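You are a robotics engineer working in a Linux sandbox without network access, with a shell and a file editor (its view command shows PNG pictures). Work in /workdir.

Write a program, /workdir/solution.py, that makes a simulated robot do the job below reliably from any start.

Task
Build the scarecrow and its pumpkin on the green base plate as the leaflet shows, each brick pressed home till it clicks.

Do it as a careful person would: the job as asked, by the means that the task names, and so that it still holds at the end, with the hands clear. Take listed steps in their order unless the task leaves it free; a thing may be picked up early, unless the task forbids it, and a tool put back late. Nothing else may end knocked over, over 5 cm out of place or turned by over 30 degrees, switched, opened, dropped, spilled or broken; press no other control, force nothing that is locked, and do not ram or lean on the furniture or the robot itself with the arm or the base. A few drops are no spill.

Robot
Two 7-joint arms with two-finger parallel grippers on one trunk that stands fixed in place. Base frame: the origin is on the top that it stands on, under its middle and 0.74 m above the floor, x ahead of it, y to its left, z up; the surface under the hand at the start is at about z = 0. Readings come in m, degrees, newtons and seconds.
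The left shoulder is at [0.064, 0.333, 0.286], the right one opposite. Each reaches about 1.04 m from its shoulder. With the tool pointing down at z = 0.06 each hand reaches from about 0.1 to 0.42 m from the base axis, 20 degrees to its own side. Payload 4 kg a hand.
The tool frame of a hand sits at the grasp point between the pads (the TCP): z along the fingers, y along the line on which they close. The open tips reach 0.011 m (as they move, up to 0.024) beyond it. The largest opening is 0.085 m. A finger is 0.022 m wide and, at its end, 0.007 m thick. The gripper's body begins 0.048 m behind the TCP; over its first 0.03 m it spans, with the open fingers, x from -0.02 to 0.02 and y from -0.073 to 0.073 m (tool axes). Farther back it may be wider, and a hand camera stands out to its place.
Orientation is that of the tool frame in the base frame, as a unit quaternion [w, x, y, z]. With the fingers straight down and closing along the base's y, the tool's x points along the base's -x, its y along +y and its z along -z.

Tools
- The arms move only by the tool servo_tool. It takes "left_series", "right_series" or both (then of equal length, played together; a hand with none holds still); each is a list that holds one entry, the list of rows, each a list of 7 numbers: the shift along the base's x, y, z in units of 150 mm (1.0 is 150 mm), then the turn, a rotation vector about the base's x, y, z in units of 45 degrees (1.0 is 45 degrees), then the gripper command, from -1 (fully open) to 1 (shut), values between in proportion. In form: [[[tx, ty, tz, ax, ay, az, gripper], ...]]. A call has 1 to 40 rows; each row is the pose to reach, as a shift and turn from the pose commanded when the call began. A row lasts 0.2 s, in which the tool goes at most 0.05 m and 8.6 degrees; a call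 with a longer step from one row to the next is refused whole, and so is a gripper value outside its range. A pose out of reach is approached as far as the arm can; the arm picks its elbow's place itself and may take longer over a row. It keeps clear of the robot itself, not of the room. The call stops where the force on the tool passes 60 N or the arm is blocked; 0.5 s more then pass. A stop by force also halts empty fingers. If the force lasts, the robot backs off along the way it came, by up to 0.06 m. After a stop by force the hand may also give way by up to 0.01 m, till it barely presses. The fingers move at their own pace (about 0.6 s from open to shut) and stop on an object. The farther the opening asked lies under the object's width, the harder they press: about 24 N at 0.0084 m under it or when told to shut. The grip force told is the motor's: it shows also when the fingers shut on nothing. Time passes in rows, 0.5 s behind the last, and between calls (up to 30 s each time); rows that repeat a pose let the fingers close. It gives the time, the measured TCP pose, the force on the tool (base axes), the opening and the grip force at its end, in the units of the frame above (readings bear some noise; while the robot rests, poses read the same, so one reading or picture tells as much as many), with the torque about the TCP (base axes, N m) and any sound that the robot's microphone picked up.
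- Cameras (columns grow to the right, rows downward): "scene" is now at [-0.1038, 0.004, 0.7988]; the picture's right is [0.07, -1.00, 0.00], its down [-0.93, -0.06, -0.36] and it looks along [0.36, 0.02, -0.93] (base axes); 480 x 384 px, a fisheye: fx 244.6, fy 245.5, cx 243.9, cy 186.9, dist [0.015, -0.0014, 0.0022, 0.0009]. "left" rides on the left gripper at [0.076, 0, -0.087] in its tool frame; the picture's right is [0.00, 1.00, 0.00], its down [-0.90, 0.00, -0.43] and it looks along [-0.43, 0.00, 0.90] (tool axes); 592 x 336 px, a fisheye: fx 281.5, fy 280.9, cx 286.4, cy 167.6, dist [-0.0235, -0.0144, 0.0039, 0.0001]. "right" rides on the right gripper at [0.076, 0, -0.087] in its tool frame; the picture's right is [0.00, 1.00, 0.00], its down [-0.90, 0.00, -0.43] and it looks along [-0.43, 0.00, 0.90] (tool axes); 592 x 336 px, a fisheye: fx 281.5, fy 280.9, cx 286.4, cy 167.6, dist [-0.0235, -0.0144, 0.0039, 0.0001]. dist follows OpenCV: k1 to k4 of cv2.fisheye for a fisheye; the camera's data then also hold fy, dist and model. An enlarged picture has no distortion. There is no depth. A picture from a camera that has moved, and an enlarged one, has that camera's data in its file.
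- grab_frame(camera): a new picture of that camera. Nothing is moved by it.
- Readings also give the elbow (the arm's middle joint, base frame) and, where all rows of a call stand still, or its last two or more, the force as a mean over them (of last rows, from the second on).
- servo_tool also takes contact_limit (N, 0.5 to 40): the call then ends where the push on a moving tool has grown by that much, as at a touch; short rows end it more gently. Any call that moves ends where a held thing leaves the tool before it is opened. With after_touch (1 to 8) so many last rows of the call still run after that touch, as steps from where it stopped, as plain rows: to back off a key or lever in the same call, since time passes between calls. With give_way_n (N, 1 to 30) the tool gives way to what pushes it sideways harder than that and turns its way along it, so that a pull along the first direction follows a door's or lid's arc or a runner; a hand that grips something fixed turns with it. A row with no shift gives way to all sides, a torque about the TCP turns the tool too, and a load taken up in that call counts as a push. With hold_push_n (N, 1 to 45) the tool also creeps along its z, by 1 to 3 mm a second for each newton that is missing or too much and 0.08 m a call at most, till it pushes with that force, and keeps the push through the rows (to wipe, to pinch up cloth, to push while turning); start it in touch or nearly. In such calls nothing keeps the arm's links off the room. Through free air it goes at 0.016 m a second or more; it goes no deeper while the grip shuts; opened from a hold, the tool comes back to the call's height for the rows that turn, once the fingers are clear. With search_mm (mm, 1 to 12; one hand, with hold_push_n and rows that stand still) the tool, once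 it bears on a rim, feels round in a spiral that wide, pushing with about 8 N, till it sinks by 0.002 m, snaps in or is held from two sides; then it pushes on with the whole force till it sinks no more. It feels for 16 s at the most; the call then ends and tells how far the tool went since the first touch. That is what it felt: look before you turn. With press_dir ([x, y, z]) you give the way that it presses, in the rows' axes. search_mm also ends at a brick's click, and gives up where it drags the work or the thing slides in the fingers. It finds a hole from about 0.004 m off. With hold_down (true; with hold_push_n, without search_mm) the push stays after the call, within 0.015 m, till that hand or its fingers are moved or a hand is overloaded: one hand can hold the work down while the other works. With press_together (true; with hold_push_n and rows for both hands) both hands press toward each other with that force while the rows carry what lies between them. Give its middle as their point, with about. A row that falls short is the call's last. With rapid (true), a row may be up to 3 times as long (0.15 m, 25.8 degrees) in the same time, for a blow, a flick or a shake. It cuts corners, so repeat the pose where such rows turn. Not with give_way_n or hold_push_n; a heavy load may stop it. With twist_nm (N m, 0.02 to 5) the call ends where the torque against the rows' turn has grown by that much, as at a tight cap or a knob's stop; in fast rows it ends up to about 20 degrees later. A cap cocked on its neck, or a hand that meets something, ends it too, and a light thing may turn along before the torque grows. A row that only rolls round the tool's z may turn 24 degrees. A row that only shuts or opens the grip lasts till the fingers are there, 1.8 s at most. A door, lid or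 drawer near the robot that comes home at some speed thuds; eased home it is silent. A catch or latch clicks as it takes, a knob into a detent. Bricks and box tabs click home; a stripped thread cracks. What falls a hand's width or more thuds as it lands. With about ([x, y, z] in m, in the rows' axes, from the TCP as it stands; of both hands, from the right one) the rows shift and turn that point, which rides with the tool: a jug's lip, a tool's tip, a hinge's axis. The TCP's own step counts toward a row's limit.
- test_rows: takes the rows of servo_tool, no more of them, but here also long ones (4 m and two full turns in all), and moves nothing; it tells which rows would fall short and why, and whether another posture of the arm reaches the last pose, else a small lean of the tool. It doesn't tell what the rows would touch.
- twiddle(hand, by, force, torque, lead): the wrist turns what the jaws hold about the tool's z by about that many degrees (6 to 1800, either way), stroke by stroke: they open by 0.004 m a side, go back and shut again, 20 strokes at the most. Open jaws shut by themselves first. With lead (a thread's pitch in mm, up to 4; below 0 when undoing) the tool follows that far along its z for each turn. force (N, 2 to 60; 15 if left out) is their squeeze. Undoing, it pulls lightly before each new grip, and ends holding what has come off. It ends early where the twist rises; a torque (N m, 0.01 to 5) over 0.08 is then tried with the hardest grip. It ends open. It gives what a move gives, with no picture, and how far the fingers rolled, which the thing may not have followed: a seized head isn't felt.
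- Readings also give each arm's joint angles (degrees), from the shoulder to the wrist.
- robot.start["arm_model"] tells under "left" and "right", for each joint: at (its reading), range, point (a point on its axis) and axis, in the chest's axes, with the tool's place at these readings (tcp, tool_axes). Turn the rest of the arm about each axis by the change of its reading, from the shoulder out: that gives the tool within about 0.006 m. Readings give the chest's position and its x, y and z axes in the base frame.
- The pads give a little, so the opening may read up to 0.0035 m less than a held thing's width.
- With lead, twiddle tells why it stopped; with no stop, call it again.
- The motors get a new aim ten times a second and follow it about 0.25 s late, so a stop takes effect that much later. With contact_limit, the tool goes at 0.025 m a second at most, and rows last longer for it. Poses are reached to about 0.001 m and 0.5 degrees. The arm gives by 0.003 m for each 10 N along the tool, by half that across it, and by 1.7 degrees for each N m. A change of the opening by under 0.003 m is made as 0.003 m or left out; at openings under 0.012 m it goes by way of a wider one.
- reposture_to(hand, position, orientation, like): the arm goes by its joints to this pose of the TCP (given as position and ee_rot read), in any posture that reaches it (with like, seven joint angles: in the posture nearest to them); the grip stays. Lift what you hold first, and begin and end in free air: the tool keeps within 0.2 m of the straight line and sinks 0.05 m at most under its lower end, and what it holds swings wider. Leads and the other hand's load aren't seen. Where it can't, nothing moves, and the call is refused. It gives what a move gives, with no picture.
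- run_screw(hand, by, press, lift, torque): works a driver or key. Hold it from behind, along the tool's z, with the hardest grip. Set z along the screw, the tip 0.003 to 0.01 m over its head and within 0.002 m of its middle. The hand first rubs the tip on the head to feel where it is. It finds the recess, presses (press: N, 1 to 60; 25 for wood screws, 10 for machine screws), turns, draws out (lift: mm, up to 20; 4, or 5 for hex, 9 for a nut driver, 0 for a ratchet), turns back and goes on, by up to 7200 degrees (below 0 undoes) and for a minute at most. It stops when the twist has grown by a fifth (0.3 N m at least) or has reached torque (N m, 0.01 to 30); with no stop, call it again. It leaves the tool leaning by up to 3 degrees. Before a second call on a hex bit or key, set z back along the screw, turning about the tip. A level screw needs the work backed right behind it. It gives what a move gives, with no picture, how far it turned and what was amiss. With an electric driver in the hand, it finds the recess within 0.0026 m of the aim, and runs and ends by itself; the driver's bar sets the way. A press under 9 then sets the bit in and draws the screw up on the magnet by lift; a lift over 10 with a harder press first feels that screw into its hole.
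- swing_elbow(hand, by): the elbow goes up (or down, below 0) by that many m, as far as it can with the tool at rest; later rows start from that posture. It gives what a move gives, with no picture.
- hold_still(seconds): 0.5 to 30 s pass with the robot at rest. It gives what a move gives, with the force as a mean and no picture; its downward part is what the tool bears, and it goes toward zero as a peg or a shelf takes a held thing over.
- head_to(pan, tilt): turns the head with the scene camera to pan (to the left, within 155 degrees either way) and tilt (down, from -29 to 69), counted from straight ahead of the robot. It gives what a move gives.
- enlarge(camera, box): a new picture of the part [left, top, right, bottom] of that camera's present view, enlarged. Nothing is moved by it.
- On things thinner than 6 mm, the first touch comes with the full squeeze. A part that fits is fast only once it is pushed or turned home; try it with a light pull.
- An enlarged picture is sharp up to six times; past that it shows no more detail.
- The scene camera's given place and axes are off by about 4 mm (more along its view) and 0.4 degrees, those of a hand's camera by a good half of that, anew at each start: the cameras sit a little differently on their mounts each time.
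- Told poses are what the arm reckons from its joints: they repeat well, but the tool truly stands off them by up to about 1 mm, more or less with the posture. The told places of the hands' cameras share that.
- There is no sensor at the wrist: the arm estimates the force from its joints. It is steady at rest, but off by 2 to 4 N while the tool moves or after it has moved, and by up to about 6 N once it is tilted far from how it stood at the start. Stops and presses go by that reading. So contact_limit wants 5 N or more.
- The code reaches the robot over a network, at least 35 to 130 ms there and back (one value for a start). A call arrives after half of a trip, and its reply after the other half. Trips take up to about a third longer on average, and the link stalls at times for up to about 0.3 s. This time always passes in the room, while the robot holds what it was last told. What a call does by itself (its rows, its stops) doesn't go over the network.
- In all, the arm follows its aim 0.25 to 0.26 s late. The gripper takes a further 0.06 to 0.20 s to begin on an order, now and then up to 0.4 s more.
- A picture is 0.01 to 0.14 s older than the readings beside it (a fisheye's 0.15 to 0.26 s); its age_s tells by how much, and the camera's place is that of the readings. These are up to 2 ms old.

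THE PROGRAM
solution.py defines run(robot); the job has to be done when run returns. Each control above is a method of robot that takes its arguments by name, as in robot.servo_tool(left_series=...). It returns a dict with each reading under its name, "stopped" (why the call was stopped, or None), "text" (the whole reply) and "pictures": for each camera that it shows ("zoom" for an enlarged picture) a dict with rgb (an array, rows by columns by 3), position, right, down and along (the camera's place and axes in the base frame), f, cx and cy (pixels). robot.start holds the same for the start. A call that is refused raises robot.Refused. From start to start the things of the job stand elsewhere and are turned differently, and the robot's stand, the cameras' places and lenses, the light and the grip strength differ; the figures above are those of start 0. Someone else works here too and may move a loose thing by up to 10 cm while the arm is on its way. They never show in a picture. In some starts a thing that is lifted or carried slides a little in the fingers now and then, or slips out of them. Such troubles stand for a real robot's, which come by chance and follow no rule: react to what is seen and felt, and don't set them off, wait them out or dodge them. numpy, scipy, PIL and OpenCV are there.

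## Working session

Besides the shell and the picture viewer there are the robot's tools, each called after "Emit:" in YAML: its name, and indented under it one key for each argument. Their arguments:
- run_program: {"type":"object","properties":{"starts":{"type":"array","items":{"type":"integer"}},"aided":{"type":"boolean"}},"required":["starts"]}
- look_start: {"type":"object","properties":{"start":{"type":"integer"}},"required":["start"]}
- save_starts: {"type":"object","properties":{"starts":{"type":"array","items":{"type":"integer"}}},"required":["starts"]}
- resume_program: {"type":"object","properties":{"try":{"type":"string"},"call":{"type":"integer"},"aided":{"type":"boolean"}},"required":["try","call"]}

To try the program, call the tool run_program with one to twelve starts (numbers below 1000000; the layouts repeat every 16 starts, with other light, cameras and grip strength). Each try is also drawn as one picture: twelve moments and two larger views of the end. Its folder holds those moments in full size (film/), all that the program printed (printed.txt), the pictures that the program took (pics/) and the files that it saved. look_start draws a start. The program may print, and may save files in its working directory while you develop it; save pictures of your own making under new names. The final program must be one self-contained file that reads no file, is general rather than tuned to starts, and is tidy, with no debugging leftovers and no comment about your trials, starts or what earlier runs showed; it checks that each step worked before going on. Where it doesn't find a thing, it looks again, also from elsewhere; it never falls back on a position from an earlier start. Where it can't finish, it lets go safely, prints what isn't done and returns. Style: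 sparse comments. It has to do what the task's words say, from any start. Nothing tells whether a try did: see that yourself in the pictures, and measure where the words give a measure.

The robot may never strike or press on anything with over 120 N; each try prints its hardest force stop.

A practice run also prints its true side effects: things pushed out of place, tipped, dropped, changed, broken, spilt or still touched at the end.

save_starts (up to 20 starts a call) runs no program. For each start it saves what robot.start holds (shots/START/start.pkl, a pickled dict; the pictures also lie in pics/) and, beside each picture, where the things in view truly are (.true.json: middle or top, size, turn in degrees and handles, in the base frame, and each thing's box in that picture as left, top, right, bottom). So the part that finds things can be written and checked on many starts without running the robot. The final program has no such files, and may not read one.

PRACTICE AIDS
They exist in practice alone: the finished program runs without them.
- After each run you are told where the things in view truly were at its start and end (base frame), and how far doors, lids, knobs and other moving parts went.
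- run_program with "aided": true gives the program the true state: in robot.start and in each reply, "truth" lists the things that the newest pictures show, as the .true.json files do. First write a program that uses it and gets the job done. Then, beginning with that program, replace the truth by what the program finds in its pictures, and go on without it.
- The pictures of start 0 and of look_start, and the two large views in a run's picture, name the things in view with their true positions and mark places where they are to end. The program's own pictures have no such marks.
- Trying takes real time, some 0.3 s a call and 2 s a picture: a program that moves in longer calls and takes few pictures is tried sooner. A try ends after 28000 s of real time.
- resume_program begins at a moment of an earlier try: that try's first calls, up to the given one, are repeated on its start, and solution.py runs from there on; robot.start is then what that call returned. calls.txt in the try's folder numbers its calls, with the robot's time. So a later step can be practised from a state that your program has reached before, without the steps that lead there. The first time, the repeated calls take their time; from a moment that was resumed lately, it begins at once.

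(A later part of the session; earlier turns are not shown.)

Emit:
run_program:
  starts: [113,114,116,118,120,125]

```text
start 113: the program ran to its end; ended at 690 s after 438 calls; force stops 0; side effects: none; picture: runs/043_start113/film.png
truly, at the start (base frame, m): green base plate middle [0.324, -0.221, 0.014], turned -78.0 degrees; brown two-by-three brick middle [0.188, -0.556, 0.012], turned 9.0 degrees; brown two-by-three brick middle [0.254, -0.419, 0.021], turned 176.0 degrees; blue two-by-two brick middle [0.444, 0.049, 0.016], turned -2.0 degrees; blue two-by-two brick middle [0.377, 0.049, 0.021], turned 159.0 degrees; blue two-by-six brick middle [0.436, -0.057, 0.02], turned 43.0 degrees; red two-by-four brick middle [0.311, -0.381, 0.021], turned 87.0 degrees; red two-by-eight brick middle [0.31, -0.048, 0.021], turned 90.0 degrees; yellow two-by-two brick middle [0.466, -0.249, 0.012], turned 46.0 degrees; yellow two-by-two brick middle [0.126, -0.037, 0.012], turned -168.0 degrees; orange round brick middle [0.25, 0.005, 0.021], turned 90.0 degrees; black two-by-four building plate middle [0.364, -0.397, 0.014], turned 79.0 degrees; black two-by-two brick middle [0.187, -0.39, 0.012], turned 135.0 degrees; orange round brick middle [0.186, 0.114, 0.012], turned -149.0 degrees; orange t-shirt middle [0.317, -0.742, 0.033], its own corners (two of the hem, then the upper outer ends) [[0.262, -0.773, 0.006], [0.273, -0.707, 0.006], [0.298, -0.658, 0.008], [0.344, -0.766, 0.005]], the middle of its top edge [0.317, -0.68, 0.031], 21% lying open; small laundry bin middle [0.305, -0.735, 0.038], turned -90.0 degrees
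truly, at the end (base frame, m): green base plate middle [0.323, -0.221, 0.014], turned -79.0 degrees; brown two-by-three brick middle [0.309, -0.191, 0.027], turned 11.0 degrees; brown two-by-three brick middle [0.322, -0.254, 0.027], turned -169.0 degrees; blue two-by-two brick middle [0.314, -0.255, 0.046], turned 11.0 degrees; blue two-by-two brick middle [0.301, -0.192, 0.046], turned -169.0 degrees; blue two-by-six brick middle [0.308, -0.224, 0.066], turned 101.0 degrees; red two-by-four brick middle [0.308, -0.224, 0.085], turned 101.0 degrees; red two-by-eight brick middle [0.308, -0.224, 0.104], turned 101.0 degrees; yellow two-by-two brick middle [0.317, -0.271, 0.123], turned 12.0 degrees; yellow two-by-two brick middle [0.298, -0.177, 0.123], turned -169.0 degrees; orange round brick middle [0.308, -0.224, 0.123], turned 101.0 degrees; black two-by-four building plate middle [0.308, -0.224, 0.136], turned 101.0 degrees; black two-by-two brick middle [0.308, -0.223, 0.149], turned -169.0 degrees; orange round brick middle [0.355, -0.214, 0.027], turned -78.0 degrees

start 114: the program ran to its end; ended at 632 s after 392 calls; force stops 0; side effects: none; picture: runs/043_start114/film.png
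truly, at the start (base frame, m): green base plate middle [0.323, -0.24, 0.014], turned 93.0 degrees; brown two-by-three brick middle [0.136, -0.468, 0.012], turned -3.0 degrees; brown two-by-three brick middle [0.186, -0.387, 0.012], turned -79.0 degrees; blue two-by-two brick middle [0.453, 0.035, 0.016], turned 152.0 degrees; blue two-by-two brick middle [0.374, 0.122, 0.016], turned 51.0 degrees; blue two-by-six brick middle [0.401, -0.059, 0.021], turned -129.0 degrees; red two-by-four brick middle [0.437, -0.429, 0.019], turned 178.0 degrees; red two-by-eight brick middle [0.31, -0.048, 0.021], turned 90.0 degrees; yellow two-by-two brick middle [0.344, -0.341, 0.021], turned 13.0 degrees; yellow two-by-two brick middle [0.167, -0.079, 0.012], turned -130.0 degrees; orange round brick middle [0.238, -0.075, 0.021], turned -132.0 degrees; black two-by-four building plate middle [0.331, -0.542, 0.014], turned 111.0 degrees; black two-by-two brick middle [0.246, -0.579, 0.016], turned -77.0 degrees; orange round brick middle [0.131, 0.031, 0.012], turned 46.0 degrees; scarecrow leaflet middle [0.588, -0.165, 0.133], turned -88.0 degrees; orange t-shirt middle [0.317, -0.742, 0.033], its own corners (two of the hem, then the upper outer ends) [[0.262, -0.773, 0.006], [0.273, -0.707, 0.006], [0.298, -0.658, 0.008], [0.344, -0.766, 0.005]], the middle of its top edge [0.317, -0.68, 0.031], 21% lying open
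truly, at the end (base frame, m): green base plate middle [0.323, -0.24, 0.014], turned 92.0 degrees; brown two-by-three brick middle [0.314, -0.208, 0.027], turned 2.0 degrees; brown two-by-three brick middle [0.316, -0.272, 0.027], turned 2.0 degrees; blue two-by-two brick middle [0.306, -0.208, 0.046], turned 92.0 degrees; blue two-by-two brick middle [0.308, -0.272, 0.046], turned 92.0 degrees; blue two-by-six brick middle [0.307, -0.24, 0.066], turned -88.0 degrees; red two-by-four brick middle [0.307, -0.24, 0.085], turned 92.0 degrees; red two-by-eight brick middle [0.307, -0.24, 0.104], turned 92.0 degrees; yellow two-by-two brick middle [0.305, -0.192, 0.123], turned 2.0 degrees; yellow two-by-two brick middle [0.309, -0.288, 0.123], turned -178.0 degrees; orange round brick middle [0.307, -0.24, 0.123], turned -178.0 degrees; black two-by-four building plate middle [0.307, -0.24, 0.136], turned 92.0 degrees; black two-by-two brick middle [0.307, -0.24, 0.149], turned -88.0 degrees; orange round brick middle [0.355, -0.239, 0.027], turned 92.0 degrees

start 116: the program ran to its end; ended at 675 s after 407 calls; force stops 0; side effects: none; picture: runs/043_start116/film.png
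truly, at the start (base frame, m): green base plate middle [0.359, -0.19, 0.014], turned 11.0 degrees; brown two-by-three brick middle [0.256, -0.543, 0.021], turned -94.0 degrees; brown two-by-three brick middle [0.043, -0.445, 0.012], turned 169.0 degrees; blue two-by-two brick middle [0.444, -0.065, 0.017], turned 131.0 degrees; blue two-by-two brick middle [0.348, 0.125, 0.012], turned -117.0 degrees; blue two-by-six brick middle [0.439, 0.021, 0.019], turned -130.0 degrees; red two-by-four brick middle [0.359, -0.457, 0.021], turned -168.0 degrees; red two-by-eight brick middle [0.31, -0.048, 0.021], turned 90.0 degrees; yellow two-by-two brick middle [0.397, -0.289, 0.021], turned -82.0 degrees; yellow two-by-two brick middle [0.206, 0.022, 0.017], turned 89.0 degrees; orange round brick middle [0.227, 0.105, 0.016], turned 117.0 degrees; black two-by-four building plate middle [0.308, -0.542, 0.014], turned 89.0 degrees; black two-by-two brick middle [0.187, -0.403, 0.012], turned -50.0 degrees; orange round brick middle [0.154, -0.079, 0.012], turned 175.0 degrees; scarecrow leaflet middle [0.612, -0.138, 0.133], turned -94.0 degrees; orange t-shirt middle [0.317, -0.742, 0.033], its own corners (two of the hem, then the upper outer ends) [[0.262, -0.773, 0.006], [0.273, -0.707, 0.006], [0.298, -0.658, 0.008], [0.344, -0.766, 0.005]], the middle of its top edge [0.317, -0.68, 0.031], 21% lying open
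truly, at the end (base frame, m): green base plate middle [0.359, -0.188, 0.014], turned 11.0 degrees; brown two-by-three brick middle [0.392, -0.189, 0.027], turned -79.0 degrees; brown two-by-three brick middle [0.329, -0.202, 0.027], turned -79.0 degrees; blue two-by-two brick middle [0.393, -0.197, 0.046], turned 101.0 degrees; blue two-by-two brick middle [0.331, -0.209, 0.046], turned -79.0 degrees; blue two-by-six brick middle [0.362, -0.203, 0.066], turned -169.0 degrees; red two-by-four brick middle [0.362, -0.203, 0.085], turned -169.0 degrees; red two-by-eight brick middle [0.362, -0.203, 0.104], turned 11.0 degrees; yellow two-by-two brick middle [0.409, -0.194, 0.123], turned -79.0 degrees; yellow two-by-two brick middle [0.315, -0.212, 0.123], turned 101.0 degrees; orange round brick middle [0.362, -0.203, 0.123], turned 101.0 degrees; black two-by-four building plate middle [0.362, -0.203, 0.136], turned 11.0 degrees; black two-by-two brick middle [0.362, -0.203, 0.149], turned -79.0 degrees; orange round brick middle [0.353, -0.156, 0.027], turned -169.0 degrees

start 118: the program ran to its end; ended at 885 s after 519 calls; force stops 0; side effects: none; picture: runs/043_start118/film.png
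truly, at the start (base frame, m): green base plate middle [0.302, -0.267, 0.014], turned -25.0 degrees; brown two-by-three brick middle [0.137, -0.464, 0.012], turned -155.0 degrees; brown two-by-three brick middle [0.213, -0.397, 0.019], turned 163.0 degrees; blue two-by-two brick middle [0.458, 0.016, 0.012], turned -106.0 degrees; blue two-by-two brick middle [0.315, 0.128, 0.012], turned 167.0 degrees; blue two-by-six brick middle [0.433, -0.087, 0.02], turned -140.0 degrees; red two-by-four brick middle [0.375, -0.401, 0.021], turned 101.0 degrees; red two-by-eight brick middle [0.31, -0.048, 0.021], turned 90.0 degrees; yellow two-by-two brick middle [0.437, -0.163, 0.019], turned 15.0 degrees; yellow two-by-two brick middle [0.253, 0.062, 0.021], turned 48.0 degrees; orange round brick middle [0.081, -0.069, 0.012], turned -104.0 degrees; black two-by-four building plate middle [0.327, -0.553, 0.014], turned -57.0 degrees; black two-by-two brick middle [0.246, -0.573, 0.017], turned 155.0 degrees; orange round brick middle [0.105, 0.001, 0.012], turned 153.0 degrees; orange t-shirt middle [0.317, -0.742, 0.033], its own corners (two of the hem, then the upper outer ends) [[0.262, -0.773, 0.006], [0.273, -0.707, 0.006], [0.298, -0.658, 0.008], [0.345, -0.766, 0.005]], the middle of its top edge [0.317, -0.68, 0.031], 21% lying open; small laundry bin middle [0.305, -0.735, 0.038], turned -90.0 degrees
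truly, at the end (base frame, m): green base plate middle [0.299, -0.27, 0.014], turned -25.0 degrees; brown two-by-three brick middle [0.267, -0.264, 0.027], turned -115.0 degrees; brown two-by-three brick middle [0.325, -0.291, 0.027], turned -115.0 degrees; blue two-by-two brick middle [0.322, -0.298, 0.046], turned -115.0 degrees; blue two-by-two brick middle [0.264, -0.271, 0.046], turned 155.0 degrees; blue two-by-six brick middle [0.293, -0.285, 0.066], turned 155.0 degrees; red two-by-four brick middle [0.293, -0.285, 0.085], turned 155.0 degrees; red two-by-eight brick middle [0.293, -0.285, 0.104], turned 155.0 degrees; yellow two-by-two brick middle [0.249, -0.265, 0.123], turned -115.0 degrees; yellow two-by-two brick middle [0.336, -0.305, 0.123], turned 65.0 degrees; orange round brick middle [0.293, -0.285, 0.123], turned -115.0 degrees; black two-by-four building plate middle [0.293, -0.285, 0.136], turned -25.0 degrees; black two-by-two brick middle [0.293, -0.285, 0.149], turned 155.0 degrees; orange round brick middle [0.313, -0.241, 0.027], turned -115.0 degrees
#217 383s !! the fingers missed the red 2x4 brick

start 120: the program ran to its end; ended at 696 s after 447 calls; force stops 0; side effects: none; picture: runs/043_start120/film.png
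truly, at the start (base frame, m): green base plate middle [0.402, -0.08, 0.014], turned -2.0 degrees; brown two-by-three brick middle [0.728, -0.146, 0.017], turned -93.0 degrees; brown two-by-three brick middle [0.579, -0.21, 0.012], turned -16.0 degrees; blue two-by-two brick middle [0.225, 0.076, 0.021], turned 172.0 degrees; blue two-by-two brick middle [0.079, 0.103, 0.016], turned 135.0 degrees; blue two-by-six brick middle [0.13, 0.032, 0.021], turned 178.0 degrees; red two-by-four brick middle [0.684, 0.025, 0.021], turned -1.0 degrees; red two-by-eight brick middle [0.215, -0.038, 0.021], turned -179.0 degrees; yellow two-by-two brick middle [0.381, 0.059, 0.021], turned -72.0 degrees; yellow two-by-two brick middle [0.149, -0.281, 0.012], turned 71.0 degrees; orange round brick middle [0.073, -0.094, 0.021], turned -147.0 degrees; black two-by-four building plate middle [0.558, -0.062, 0.014], turned 169.0 degrees; black two-by-two brick middle [0.547, -0.124, 0.021], turned 178.0 degrees; orange round brick middle [0.181, -0.16, 0.012], turned -30.0 degrees; scarecrow leaflet middle [0.367, 0.234, 0.133], turned 2.0 degrees; brick play board middle [0.397, -0.023, 0.005], turned 0.0 degrees
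truly, at the end (base frame, m): green base plate middle [0.4, -0.078, 0.014], turned -1.0 degrees; brown two-by-three brick middle [0.368, -0.086, 0.027], turned -91.0 degrees; brown two-by-three brick middle [0.432, -0.087, 0.027], turned -91.0 degrees; blue two-by-two brick middle [0.432, -0.095, 0.046], turned 179.0 degrees; blue two-by-two brick middle [0.368, -0.094, 0.046], turned 179.0 degrees; blue two-by-six brick middle [0.4, -0.094, 0.066], turned 179.0 degrees; red two-by-four brick middle [0.4, -0.094, 0.085], turned -1.0 degrees; red two-by-eight brick middle [0.4, -0.094, 0.104], turned 179.0 degrees; yellow two-by-two brick middle [0.447, -0.096, 0.124], turned -91.0 degrees; yellow two-by-two brick middle [0.352, -0.094, 0.123], turned 89.0 degrees; black two-by-four building plate middle [0.399, -0.095, 0.136], turned 179.0 degrees; black two-by-two brick middle [0.399, -0.094, 0.149], turned 179.0 degrees; orange round brick middle [0.401, -0.046, 0.027], turned -1.0 degrees

start 125: the program ran to its end; ended at 1354 s after 798 calls; force stops 0; side effects: none; picture: runs/043_start125/film.png
truly, at the start (base frame, m): green base plate middle [0.475, -0.003, 0.014], turned -121.0 degrees; brown two-by-three brick middle [0.625, -0.218, 0.012], turned -174.0 degrees; brown two-by-three brick middle [0.699, -0.22, 0.012], turned -42.0 degrees; blue two-by-two brick middle [0.27, 0.04, 0.021], turned 52.0 degrees; blue two-by-two brick middle [0.247, 0.11, 0.012], turned 39.0 degrees; blue two-by-six brick middle [0.121, -0.02, 0.017], turned -51.0 degrees; red two-by-four brick middle [0.675, -0.078, 0.021], turned 11.0 degrees; red two-by-eight brick middle [0.298, -0.04, 0.021], turned -180.0 degrees; yellow two-by-two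 brick middle [0.599, -0.05, 0.021], turned -133.0 degrees; yellow two-by-two brick middle [0.185, -0.256, 0.012], turned -48.0 degrees; orange round brick middle [0.12, -0.133, 0.012], turned -128.0 degrees; black two-by-four building plate middle [0.718, 0.077, 0.014], turned 179.0 degrees; black two-by-two brick middle [0.83, -0.119, 0.012], turned -114.0 degrees; orange round brick middle [0.218, -0.19, 0.012], turned -157.0 degrees; scarecrow leaflet middle [0.426, 0.289, 0.133], turned 1.0 degrees; brick play board middle [0.48, -0.025, 0.005], turned 0.0 degrees
truly, at the end (base frame, m): green base plate middle [0.473, -0.003, 0.014], turned -119.0 degrees; brown two-by-three brick middle [0.464, -0.035, 0.027], turned 151.0 degrees; brown two-by-three brick middle [0.495, 0.021, 0.027], turned -29.0 degrees; blue two-by-two brick middle [0.502, 0.017, 0.046], turned 61.0 degrees; blue two-by-two brick middle [0.471, -0.039, 0.046], turned 61.0 degrees; blue two-by-six brick middle [0.487, -0.011, 0.066], turned -119.0 degrees; red two-by-four brick middle [0.487, -0.011, 0.085], turned 61.0 degrees; red two-by-eight brick middle [0.487, -0.011, 0.104], turned -119.0 degrees; yellow two-by-two brick middle [0.51, 0.031, 0.123], turned -119.0 degrees; yellow two-by-two brick middle [0.463, -0.053, 0.123], turned -29.0 degrees; orange round brick middle [0.487, -0.011, 0.123], turned -119.0 degrees; black two-by-four building plate middle [0.486, -0.011, 0.136], turned -119.0 degrees; black two-by-two brick middle [0.487, -0.013, 0.153], turned -120.0 degrees; orange round brick middle [0.218, -0.19, 0.012], turned -157.0 degrees
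#596 892s !! the hat does not go down
#600 895s !! the black 2x2 brick is not where it was
Not finished: no black 2x2 brick is to be found. Still to be set: hat, pumpkin.
```

```bash
cd /workdir && ls runs | tail -20 && wc -l src/*.py
```

```text
034_start16
035_start105
035_start106
035_start110
035_start111
035_start113
035_start115
036_start111
037_start111
038_start111
039_start105
040_start110
041_start110
042_start110
043_start113
043_start114
043_start116
043_start118
043_start120
043_start125
   298 src/10_base.py
    60 src/15_hand.py
   149 src/20_vision.py
   194 src/25_finding.py
    68 src/27_things.py
   332 src/30_motion.py
   131 src/40_world.py
   331 src/50_planning.py
   360 src/60_crew.py
   275 src/70_job.py
   166 src/80_run.py
  2364 total
```

```bash
cd /workdir && cat dev/show.sh && dev/show.sh 043_start125 '.' 220 | tail -120
```

```text
#!/bin/bash
# show.sh run [egrep pattern] [width]
d=$(ls -d /workdir/runs/$1* | head -1); f=$d/log.txt; [ -f $f ] || f=$d/printed.txt
grep -v -E '^#[0-9]+ [0-9]+s (board|leaflet|bin|facing|plate) ' $f | grep -E "${2:-.}" | sed -E 's/^#([0-9]+) [0-9]+s +/\1 /; s/brick //; s/sight miss//; s/\b0\.([0-9])/.\1/g; s/(\.[0-9])0\b/\1/g' | cut -c1-${3:-170}
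336  [.3 .1 3.4 -.1 .5 .0] slid [.1 .1] n1 sup [.83 .8] plate [1.2 .0] [.87 .77]
354 press .0:0 2.1:0 2.7:3 2.8:6 2.9:10 2.9:13 2.9:16 3.0:19 3.4:22 5.2:21 5.3:24 5.6:27 | side [1.8 1.3] moved [.0 -.2] CLICK
354 felt .13
355 plan right yellow 2x2 [597 -49 19] -> left hand cost .04 tilt .42 w 47
361 seen [.68 -.0 -.56] z 8.61 lean .1 merit 1.96
361 plan right yellow 2x2 [598 -49 18] -> left hand cost .04 tilt .1 w 47
369  [-.7 -.9 46 -.3 -.2 -.1] slid [1.3 .4] n1 sup [.82 .72] plate [.5 .0] [.74 .77]
371  [.5 .7 12 .1 -.4 .4] slid [.2 .4] n1 sup [.84 .69] plate [.2 .0] [.72 .82]
373 dab [-.05 -.38 4.13] 2.9
380 press .0:3 .4:5 1.0:7 1.5:9 3.3:8 3.3:12 3.4:15 4.2:16 | side [1.3 .9] moved [-.2 .2] CLICK
381  [-.3 .1 -.0 .4 -.4 -.2] slid [.5 1.2] n1 sup [.78 .68] plate [.5 .2] [.73 .75]
384 plan left yellow 2x2 [183 -252 9.6] -> right hand cost .45 tilt .0 w 47
391 seen [2.72 -4.06 .61] z .4 lean .62 merit 1.8
391 plan left yellow 2x2 [186 -256 10] -> right hand cost .07 tilt .62 w 47
399  [-.1 .7 47 .1 -1.0 -.2] slid [.6 .6] n1 sup [.83 .79] plate [1.8 .3] [.8 .86]
401  [.1 -.1 12 .2 -.3 -.3] slid [.1 .1] n1 sup [.88 .81] plate [.2 .0] [.82 .86]
403 dab [-.17 -.3 3.67] 5.5
410 press .0:4 .2:6 .8:8 .9:11 3.1:8 3.2:11 3.2:15 3.9:17 | side [1.2 -.1] moved [-.2 .2] CLICK
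411  [-.2 .1 -.2 .0 -.2 -.2] slid [.3 .8] n1 sup [.84 .83] plate [.1 .1] [.85 .86]
414 plan left orange round [121 -134 9.6] -> head cost .03 tilt .0 w 47
420 seen [-.13 -.91 .79] z .63 lean .56 merit 1.94
420 plan left orange round [121 -134 10] -> head cost .06 tilt .56 w 47
428  [-.9 1.2 45 -.1 -.4 2.2] slid [3.3 2.4] n1 sup [.72 .75] plate [.8 .1] [.73 .8]
430  [.3 -.4 12 -.1 .4 .0] slid [.2 .1] n1 sup [.66 .74] plate [.7 .1] [.75 .79]
432 dab [.37 -.38 2.96] 2.6
436 press .0:2 .2:4 .4:7 .8:9 3.2:9 | side [1.9 -1.1] moved [-.4 .5] CLICK
437  [-.4 -.1 -.2 .2 .6 .1] slid [.1 .2] n1 sup [.65 .7] plate [.4 .0] [.74 .77]
440 plan left black 2x4 plate [710 79 7.99] -> [294 4.26 15] cost 4.88 tilt 1.73 w 54
446 seen [7.79 -2.04 4.13] z 8.61 lean .53 merit 1.92
446 plan left black 2x4 plate [718 77 12] -> brim cost 1.3 tilt .53 w 47
454  [-1.1 -.7 45 -.3 .3 -.4] slid [.4 .3] n1 sup [.86 .74] plate [.2 .6] [.82 .86]
456  [-.3 -.4 12 .0 -.1 .6] slid [.0 .0] n1 sup [.87 .74] plate [.7 .5] [.81 .84]
458 dab [-.31 -.45 3.2] 4.0
462 press .0:2 .3:4 .6:7 2.2:7 3.3:8 | side [3.2 -1.7] moved [-.1 .0] CLICK
463  [-.2 -.1 -.3 -.5 -.0 -.2] slid [.1 .2] n1 sup [.87 .72] plate [.6 .2] [.81 .89]
466 plan right black 2x2 [820 -115 13] -> hat cost 2.42 tilt 21.8 w 47
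473 seen [9.38 -3.27 -4.66] z -1.45 lean .33 merit 1.82
473 plan right black 2x2 [829 -118 8.26] -> hat cost 2.06 tilt 24.68 w 47
481  [-3.5 .7 47 -.1 .3 .2] slid [3.4 .8] n5 sup [.74 .69] plate [2.2 .4] [.68 .66]
483  [1.6 .8 12 -.0 -.6 -.1] slid [1.6 .6] n1 sup [.6 .68] plate [.4 .0] [.7 .71]
485 dab [.39 -.13 4.58] 5.9
489 press .0:5 .0:8 .0:12 .1:14 .2:18 | side [.6 -.3] moved [.0 -.1] 
492 press .0:18 .2:21 .2:24 3.8:22 | side [.2 2.0] moved [-.4 -.4] 
493 dwell 
494  [-.5 .2 4.7 -.2 -.9 .5] slid [3.6 1.4] n5 sup [.61 .7] plate [.5 .0] [.7 .7]
496 again [.52 -.31 3.0]
497 dab [-.18 -.51 4.3] 6.5
501 press .0:6 .1:8 .1:11 .2:14 .2:17 | side [.6 .6] moved [-.4 .0] 
502 dwell 
503  [1.4 .9 4.8 -.0 .4 -.2] slid [.1 .6] n1 sup [.61 .72] plate [.3 .0] [.71 .69]
505 dab [-.03 -.09 4.4] 7.4
510 press .0:7 .0:9 .1:11 .2:14 .2:17 .2:21 | side [.3 -.2] moved [-.3 -.1] 
511 dwell 
512  [1.5 .2 4.8 -.4 -.2 -.5] slid [.0 .5] n1 sup [.64 .71] plate [.2 .0] [.71 .71]
514 dab [.76 -.44 4.7] 6.6
518 press .0:6 .0:7 .2:10 .3:14 .3:17 | side [-.4 .0] moved [-.2 -.1] 
519 dwell 
520  [.6 .0 4.8 -.5 -.2 .3] slid [.1 .3] n1 sup [.62 .72] plate [.1 .0] [.7 .69]
522 dab [-.83 .36 4.5] 5.5
526 press .0:5 .1:8 .1:11 .2:14 .2:17 | side [1.6 .0] moved [-.2 -.1] 
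527 dwell 
528  [2.2 .5 4.8 .0 .1 .1] slid [.2 .4] n1 sup [.61 .68] plate [.1 .0] [.71 .7]
530 dab [.59 .28 4.4] 5.5
534 press .0:5 .0:8 .1:11 .2:15 .3:18 | side [-.6 .8] moved [-.1 -.3] 
535 dwell 
536  [1.0 -.3 4.7 -.3 .1 .2] slid [.2 .2] n1 sup [.62 .74] plate [.2 .1] [.7 .7]
538 again [-.61 -.72 3.0]
539 dab [-.21 -.94 4.6] 5.5
543 press .0:5 .1:8 .1:11 .2:14 .2:18 | side [1.3 .2] moved [-.3 -.1] 
544 dwell 
545  [1.3 1.1 4.8 .0 .0 .1] slid [.2 .2] n1 sup [.66 .71] plate [.2 .0] [.69 .7]
547 again [-.56 -.55 2.8]
548 dab [-.36 .96 4.5] 6.3
552 press .0:6 .1:9 .1:12 .2:16 .2:18 | side [1.5 .3] moved [-.2 .2] 
553 dwell 
554  [2.5 -1.5 4.9 -.8 .1 .2] slid [.4 .7] n1 sup [.62 .73] plate [.1 .0] [.71 .7]
556 again [-.11 -.92 2.6]
557 again [-.01 -.82 2.6]
558 dab [.49 -.34 4.1] 6.5
562 press .0:6 .0:8 .1:11 .2:14 .2:18 | side [-.5 .2] moved [-.3 -.2] 
563 dwell 
564  [-.7 -.7 4.7 -.5 -.1 -1.4] slid [.4 .3] n1 sup [.6 .72] plate [1.9 1.4] [.71 .7]
588 press .0:0 1.1:2 1.1:3 1.1:6 1.2:9 1.2:11 1.2:14 1.2:17 1.2:20 1.3:22 1.3:26 1.3:29 1.3:32 1.2:34 1.2:38 1.3:40 1.3:44 | side [-.8 .2] moved [-.6 -.7] 
589 dwell 
589 felt 3.58
596 !! the hat does not go down
596 plan right black 2x2 [486 -10 152] -> hat cost .03 tilt .04 w 47
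600 !! the black 2x2 is not where it was
615 green [465 -3.85 20] .58
615 green [465 -1.38 17] .54
615 green [464 -4.26 20] .44
615 green [468 -3.05 11] .43
615 1 orange round 216,-188 0 .79
619 search [580 -13 12] []
625 search [76 21 12] []
634 search [663 250 12] []
640 search [730 .0 12] []
646 search [425 3.13 12] []
652 search [270 .0 12] []
658 search [196 -136 12] ['orange round brick']
664 search [344 -144 12] ['orange round brick']
671 search [486 -150 12] []
677 search [675 -150 12] []
683 search [813 122 12] []
690 search [664 136 12] []
696 search [506 144 12] []
702 search [356 144 12] []
708 search [206 144 12] []
714 search [44 -131 12] []
725 search [60 190 12] []
734 search [867 258 12] []
740 search [750 250 12] []
746 search [244 -294 12] ['orange round brick']
755 search [394 -294 12] []
761 search [544 -294 12] []
767 search [694 -294 12] []
773 search [844 -294 12] []
779 search [.0 100 12] []
788 search [750 350 12] ['brown 2x3 brick']
795 search [25 -400 12] []
```

```bash
cd /workdir && cat src/70_job.py src/80_run.py
```

```text
# ---------------------------------------------------------------- handling bricks

PARTING_PRESS, LIGHT_PRESS, GRIP_PRESS, TOP_PRESS = 7, 17, 25, 42  # N
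STUD_FORCE = 3.6  # N that it may take at most to push a brick over one stud
ENTERED, HALF_IN, SEATED = 0.0035, 0.0023, 0.0015  # heights over the seat
DABS = [(0, 0)] * 3 + [0.0006 * turn(Z, angle)[:2, 0] for angle in (0, 180, 60, 240, 120, 300)]


def pressing_force(step):
    """Less for the bricks that overhang."""
    return TOP_PRESS if abs(step.seat[0, 3]) < 0.04 else GRIP_PRESS


class Load:
    """A brick in a hand; held is its pose in the tool's frame."""

    def __init__(self, plan):
        self.arm, self.kind, self.grasp, self.goal = plan.arm, plan.brick.kind, plan.grasp, plan.goal
        self.held, self.setbacks = inverse(plan.grasp.tool), 0

    def is_held(self):
        return abs(self.arm.width - self.grasp.width) < 0.005

    def check(self):
        if not self.is_held():
            raise Trouble(f"the {self.kind.name} is not between the fingers")

    def skin(self):
        return np.vstack([hand_skin(self.grasp.width), apply(self.held, self.kind.skin)])

    def fit(self, view):
        """Finds the brick in a picture from its hand, also if it has slid."""
        guess, tips = view.tool @ self.held, view.tool @ shift(z=0.015)
        slides = itertools.product((0, -0.004, 0.004, -0.008, 0.008), (0, 0.004, -0.004, 0.008), (0, -8, 8, -18, 18))
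        fits = []
        for x, z, pitch in sorted(slides, key=lambda s: abs(s[0]) + abs(s[1]) + 0.0004 * abs(s[2])):
            slid = tips @ shift(x, 0, z) @ turn(Y, pitch) @ inverse(tips) @ guess
            fits.append(fit_twice(view, self.kind.shape, slid, 0.002))
            if fits[-1].agreement > 0.5:
                break
        best = max(fits, key=lambda fit: fit.agreement)
        note_held(self, view, best, len(fits))  #D
        self.held = inverse(view.tool) @ best.frame
        return best.frame


class Handler(Crew):
    load, unpressed = None, False

    def approach(self, plan):
        with self.planner.trial(plan.arm, plan.tool):
            self.bring(plan.arm, plan.approach)

    def look_closely(self, plan, replan):
        """Goes over a brick and plans anew from a close look, till the hand is where the plan begins."""
        arm, kind = plan.arm, plan.brick.kind
        for _ in range(4):
            arm.opening = max(plan.grasp.opening, 0.06)
            self.approach(plan)
            point = plan.brick.middle
            for radius in (kind.radius + 0.035, 0.17):
                found = [brick for brick in self.take_stock(arm, point, radius) if brick.kind is kind]
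                if found:
                    break
            else:
                self.world.forget(plan.brick)
                raise (Missing if plan.brick.merit > 0.6 else Trouble)(f"the {kind.name} is not where it was")
            brick = min(found, key=lambda b: apart(b.middle, point))
            note("  seen", (brick.middle - point) * 1e3, "z", brick.solid.corners()[:, 2].min() * 1e3, "lean", lean(brick.frame), "merit", brick.merit)  #D
            plan = replan(brick, [arm])
            if plan is None:
                raise Trouble(f"the {arm.name} hand cannot take the {kind.name}")
            note_plan(plan)  #D
            distance, angle = gap(plan.approach, arm.aim)
            if distance < 0.025 and angle < 15 and brick.merit > 1:
                return plan
        self.approach(plan)
        return plan

    def pick(self, plan):
        arm, name = plan.arm, plan.brick.kind.name
        arm.opening = plan.grasp.opening
        near = plan.tool @ shift(z=-0.028)
        path = straight(arm.aim, plan.approach) + straight(plan.approach, near)
        self.planner.barred.append((arm, plan.tool))
        if not arm.can_follow(path + [plan.tool]):
            raise NoWay(f"the {arm.name} hand does not get to the {name}")
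        arm.go(path)
        if arm.feel_toward(plan.tool) > 0.002:
            arm.follow(straight(arm.aim, plan.approach))
            raise Trouble(f"the fingers met something at the {name}")
        arm.grip(0)
        load = Load(plan)
        if not load.is_held():
            arm.grip(plan.grasp.opening)
            arm.follow(straight(arm.aim, plan.approach))
            seen = [brick.kind for brick in self.take_stock(arm, plan.brick.middle, 0.17)]
            raise (Trouble if load.kind in seen else Missing)(f"the fingers missed the {name}")
        self.load = load
        self.planner.barred.clear()
        self.world.forget(plan.brick)
        arm.go(straight(arm.aim, lifted(plan.tool), 0.02))
        load.check()

    def release(self):
        load, self.load = self.load, None
        load.arm.grip(min(load.grasp.width + 2 * RELEASE_GAP, FULL_OPENING))

    def sight(self, seat, touching=False):
        """One picture of the held brick over the structure. Returns the tool's pose with the brick seated."""
        world, load = self.world, self.load
        arm, kind = load.arm, load.kind
        load.check()
        brick = kind.hull.placed(arm.tool @ load.held)
        below = kind.hull.placed(world.plate @ seat).grown(0.016)
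        view = arm.look(np.vstack([brick.grown(0.006).corners(), below.corners(), disc(world.plate[:3, 3], 0.05)]))
        view.screens.append(kind.hull.placed(load.fit(view)).grown(0.0005))
        structure = self.fit_structure(arm, view, 0.06)
        if structure:
            note_sight(world, load, seat, view, structure)  #D
            world.plate = structure.frame
        elif not touching:
            raise Missing("the plate is not where it was")
        return moved(arm.tool, difference(world.plate @ seat @ inverse(load.held), view.tool))

    def hover(self, goal, seat):
        """Brings the held brick to just over its seat, looking on the way."""
        load, arm = self.load, self.load.arm
        self.move(arm, self.planner.above(goal, load.kind, load.held), load.skin())
        seated = self.sight(seat)
        if apart(seated[:3, 3], arm.aim[:3, 3]) > 0.012 or gap(seated, arm.aim)[1] > 25:
            raise Missing(f"the {load.kind.name} is too far from its seat")
        for height in (0.045, 0.012):
            rise = arm.aim[2, 3] - seated[2, 3]
            if rise > height + 0.02:
                across = straight(arm.aim, shift(z=rise) @ seated)
                down = straight(across[-1], shift(z=height) @ seated, 0.015)
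                arm.go(across + down + down[-1:])
                seated = self.sight(seat)
        arm.settle(shift(z=0.007) @ seated)
        return seated

    def engage(self, step, seat, seated):
        """Sets the brick down and presses, anew till it slips onto the studs. Returns its height over the seat."""
        load, arm = self.load, self.load.arm
        count, force = len(self.world.built) + 1, GRIP_PRESS
        for offset in DABS:
            arm.dab(shift(*offset, 0.0015) @ seated, 0.0055)
            load.check()
            note("  dab", difference(arm.tool, seated)[:3] * 1e3, arm.force[2])  #D
            arm.press(LIGHT_PRESS, seated[2, 3] - 0.002, count)
            arm.press(force, arm.tool[2, 3] - 0.0012, count)
            arm.dwell(count)
            held, seated = load.held, self.sight(seat, touching=True)
            height = arm.tool[2, 3] - seated[2, 3]
            if self.ear.home >= count or height < (HALF_IN if force > STUD_FORCE * step.studs else ENTERED):
                break
            if height > 0.007:
                arm.back_off(0.03)
                raise Trouble(f"something is under the {load.kind.name}")
            if gap(held, load.held)[0] > 0.001:
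                force = LIGHT_PRESS
            # It stands on the studs: their known height tells how far the picture erred along the line of sight.
            ray = arm.tool[:3, :3] @ (load.held[:3, 3] - CAMERA_MOUNT[:3, 3])
            seated = pose(ray / ray[2] * np.clip(height - STUD_HEIGHT, -0.0007, 0.0007)) @ seated
            arm.unload()
        return height

    def set_brick(self, goal):
        world, load = self.world, self.load
        arm, seat = load.arm, inverse(world.plate) @ goal.frame
        seated = self.hover(goal, seat)
        self.ear.home = min(self.ear.home, len(world.built))
        height = self.engage(goal.step, seat, seated)
        arm.unload(keep=PARTING_PRESS)
        self.release()
        if self.ear.home > len(world.built) and height < SEATED:
            world.built.append(goal.step)
        else:
            world.loose.append(Brick(load.kind, shift(z=height) @ world.plate @ seat))
            self.unpressed = True
        arm.back_off(self.planner.above(goal, load.kind, load.held)[2, 3] - arm.tool[2, 3])

    def press_on(self, arm, frame, force, count):
        """Presses with the shut fingers till so many bricks are home. Returns how high over a seat they came to rest."""
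        arm.grip(0)
        for tool in itertools.islice(self.planner.pressing_poses(arm, apply(frame, STUD_HEIGHT * Z)), 6):
            with contextlib.suppress(NoWay):
                self.bring(arm, shift(z=0.028) @ tool, directly=not arm.parked)
                break
        else:
            raise NoWay(f"the {arm.name} hand does not get over the brick")
        arm.settle(shift(z=0.0055) @ tool)
        arm.press(force, tool[2, 3] - 0.007, count)
        arm.dwell(count)
        height = arm.tool[2, 3] - tool[2, 3]
        note("  felt", height * 1e3)  #D
        arm.back_off(0.035)
        return height

    def press_home(self, step, brick):
        """Presses on a brick that stands loose on its seat, till it clicks or is felt to be quite down."""
        world, arm = self.world, self.arm_at(brick.middle)
        count = len(world.built) + 1
        self.ear.home, self.unpressed = min(self.ear.home, count - 1), False
        for more in (0, 6):
            for spot in step.spots:
                height = self.press_on(arm, world.plate @ step.seat @ spot, pressing_force(step) + more, count)
                if self.ear.home >= count or not -0.004 < height < HALF_IN:
                    break
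            if self.ear.home >= count:
                break
            before, world.plate = world.plate, self.look_at_structure(arm).frame
            if height < -0.004 or gap(before, world.plate)[0] > 0.004:
                world.forget(brick)
                return self.find_dropped(arm, step.kind, (world.plate @ step.seat)[:3, 3])
            if height > HALF_IN:
                raise Trouble(f"the {step.name} does not go down")
        else:
            print(f"The {step.name} was pressed quite down, but no click was heard.")
            self.ear.home += 1
        world.forget(brick)
        world.built.append(step)

    def put_down(self, goal):
        load, arm = self.load, self.load.arm
        self.move(arm, self.planner.above(goal, load.kind, load.held), load.skin())
        load.check()
        load.fit(arm.look(load.kind.hull.placed(arm.tool @ load.held).grown(0.015).corners()))
        tool = goal.frame @ inverse(load.held)
        arm.go(straight(arm.aim, shift(z=0.028) @ tool))
        self.lower_and_let_go(shift(z=-0.001) @ tool)

    def lower_and_let_go(self, tool):
        load, arm = self.load, self.load.arm
        arm.feel_toward(tool)
        load.check()
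        self.world.loose.append(Brick(load.kind, arm.tool @ load.held))
        self.release()
        arm.go(straight(arm.aim, lifted(arm.aim), 0.02))

    def deliver(self, goal):
        self.load.goal = goal
        if goal.step:
            self.set_brick(goal)
        else:
            with self.planner.trial(self.load.arm, goal.frame @ self.load.grasp.tool):
                self.put_down(goal)

    def find_dropped(self, arm, kind, point):
        """Looks for a brick round the point over which it left the fingers."""
        world = self.world
        known, below = len(world.of_kind(kind)), point * [1, 1, 0] + 0.015 * Z
        looks = [lambda: self.look_round(below), lambda: self.look_round(below, again=True)]
        if world.off_plate(point) < 0.1:
            looks.insert(0 if world.off_plate(point) < 0.01 else 1, lambda: self.look_on_structure(arm, kind))
        self.stale = self.unpressed = True
        self.rise(arm)
        for look in looks:
            look()
            if len(world.of_kind(kind)) > known:
                self.stale = False
                return

    def find_plate_again(self):
        """Lifts the hand that holds a brick and looks for the plate with its camera, or else with the head's."""
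        load, arm = self.load, self.load.arm
        self.rise(arm)
        round_about = disc(self.world.plate[:3, 3], 0.27)
        view = arm.look(round_about)
        view.screens.append(load.kind.hull.placed(view.tool @ load.held).grown(0.001))
        if not (self.find_plate([view]) or self.find_plate([self.head_view(round_about)])):
            load.setbacks += 2


# ---------------------------------------------------------------- the job

class Job(Handler):
    def carry_out(self, plan, replan):
        note_plan(plan)  #D
        if self.ready(plan.arm):
            return
        plan = self.look_closely(plan, replan)
        self.pick(plan)
        self.deliver(plan.goal)
        if not plan.goal.step:
            self.planner.worst_direct = np.inf

    def move_aside(self, bricks):
        """Moves the first of some bricks that can be taken to a free place. Returns whether there was one."""
        for brick in bricks:
            plan = self.planner.aside(brick, self.arms)
            if plan:
                self.carry_out(plan, self.planner.aside)
                return True
        return False

    def place_load(self):
        """Finds a new way for a brick that is still in the hand."""
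        load, arm, planner = self.load, self.load.arm, self.planner
        load.setbacks += 1
        brick, step = Brick(load.kind, arm.tool @ load.held), load.goal.step
        grasp = Grasp(inverse(load.held), load.grasp.width, load.grasp.opening, 0)
        choices = [planner.seats(step)] if step and load.setbacks < 3 else []
        if load.setbacks < 6:
            choices += [planner.put_downs(brick, upward(load.kind, frame), [arm]) for frame in (load.goal.frame, brick.frame)]
        for goals in choices:
            goal = planner.best_goal(arm, arm.joints, arm.aim, load.kind, grasp, goals, self.world.solids())[1]
            if goal:
                return self.deliver(goal)
        self.lower_and_let_go(shift(z=-brick.solid.corners()[:, 2].min()) @ arm.aim)

    def recover(self):
        """Empties the hands and brings what is known of the table up to date."""
        if self.load and self.load.is_held():
            if self.stale:
                self.find_plate_again()
            self.place_load()
        elif self.load:
            arm, kind = self.load.arm, self.load.kind
            self.release()
            self.find_dropped(arm, kind, arm.tool[:3, 3])
        if self.stale:
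            self.survey()
        if self.ear.home < len(self.world.built):
            self.mend()

    def mend(self):
        """Puts things right after a joint was heard to come apart: notes what has come off and presses the rest."""
        world = self.world
        arm = self.arm_at(world.plate[:3, 3])
        fit = self.look_at_structure(arm)
        world.plate, view = fit.frame, fit.view
        for step in world.uncovered():
            points = apply(world.plate @ step.seat, step.kind.studs * [0.3, 0.3, 0])
            points = points[view.shows(points) & ~hidden(points + 0.005 * Z, view.eye, world.tower())]
            note("  there?", step.name, likeness(view.colours(points), view.white, step.kind.colour) if len(points) else None)  #D
            if len(points) and likeness(view.colours(points), view.white, step.kind.colour).max() < 0.1:
                world.built.remove(step)
                raise Missing(f"the {step.name} has come off")
        count = len(world.built)
        for step in world.uncovered():
            for spot in step.spots:
                with contextlib.suppress(NoWay):
                    if self.ear.home < count:
                        self.press_on(arm, world.plate @ step.seat @ spot, pressing_force(step), count)
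        if self.ear.home < count:
            print("A joint popped and did not click again when it was pressed.")
            self.ear.home = count

    def advance(self, step):
        """Makes one move toward the next step of the leaflet."""
        world, planner = self.world, self.planner
        if not world.of_kind(step.kind):
            self.search(step.kind)
        seat = world.plate @ step.seat
        for brick in world.of_kind(step.kind):
            distance, angle = gap(step.kind.nearest_twin(brick.frame, seat), shift(z=0.003) @ seat)
            if distance < 0.0045 and angle < 4 and self.unpressed:
                return self.press_home(step, brick)
        if self.move_aside([brick for brick in world.strays() if brick.kind is not step.kind]):
            return
        bricks = [brick for brick in world.strays() if brick.kind is step.kind] or world.of_kind(step.kind)
        replan = functools.partial(planner.toward, step)
        plans = [plan for plan in (replan(brick, self.arms) for brick in bricks) if plan]
        best = min(plans, key=lambda p: p.cost + (0 if p.goal.step else 3) - 4 * min(p.brick.merit, 0.6), default=None)
        if best is None:
            self.clear_round(bricks[0].solid, bricks[0])
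        elif best.goal.step or np.isfinite(planner.worst_direct) or lean(best.brick.frame) > 45:
            self.carry_out(best, replan)
        elif not self.move_aside([b for b in world.loose if b is not best.brick and world.off_plate(b.middle) < 0.06]):
            self.carry_out(best, replan)

    def clear_round(self, solid, brick):
        """Makes room round a brick that cannot be taken as it lies."""
        if self.planner.barred:
            return self.planner.barred.clear()
        others = sorted((b for b in self.world.loose if b is not brick), key=lambda b: solid.distance(b.middle))
        if not self.move_aside([b for b in others if solid.distance(b.middle) < 0.08]):
            self.world.forget(brick)
            raise Missing(f"the {brick.kind.name} cannot be taken")

    def make_room(self):
        """Moves a brick away that the scarecrow would box in. Returns whether there is none left."""
        return not self.move_aside(brick for brick in self.world.loose if self.planner.boxed_in(brick, self.arms))

    def persist(self, action, tries):
        """Repeats an action, putting right what goes wrong, till it returns that it is done."""
        for _ in range(tries):
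            try:
                self.recover()
                if action():
                    return True
            except (Trouble, self.robot.Refused) as trouble:
                note("!!", trouble)  #D
                self.stale |= isinstance(trouble, Missing)
        return False

    def build(self, step):
        """Makes a move toward a step, or toward an earlier one that has come off. Returns whether it is built."""
        if step not in self.world.built:
            self.advance(self.world.next_step())
        return step in self.world.built

    def work(self):
        if not self.persist(lambda: self.planner.choose_facing(self.arms) or True, 6):
            raise Stuck("the board and the plate are not to be found")
        for _ in range(2 * len(STEPS)):
            self.persist(lambda: True, 6)
            step = self.world.next_step()
            if step is None:
                return
            if step.kind is HIPS:
                self.persist(self.make_room, 5)
            self.planner.worst_direct = 3.5
            if not self.persist(functools.partial(self.build, step), 20):
                raise Stuck(f"the {step.name} could not be set")
        raise Stuck("bricks keep coming off")

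    def clear_hands(self):
        for _ in range(6):
            with contextlib.suppress(Trouble, self.robot.Refused):
                if self.load and self.load.is_held():
                    self.load.setbacks = max(self.load.setbacks, 3)
                    self.place_load()
                for arm in self.arms:
                    self.park(arm)
                return


def run(robot):
    robot = spy(robot)  #D
    job = Job(robot)
    try:
        job.work()
    except Stuck as reason:
        left = ", ".join(step.name for step in STEPS if step not in job.world.built)
        print(f"Not finished: {reason}. Still to be set: {left}.")
    job.clear_hands()
```

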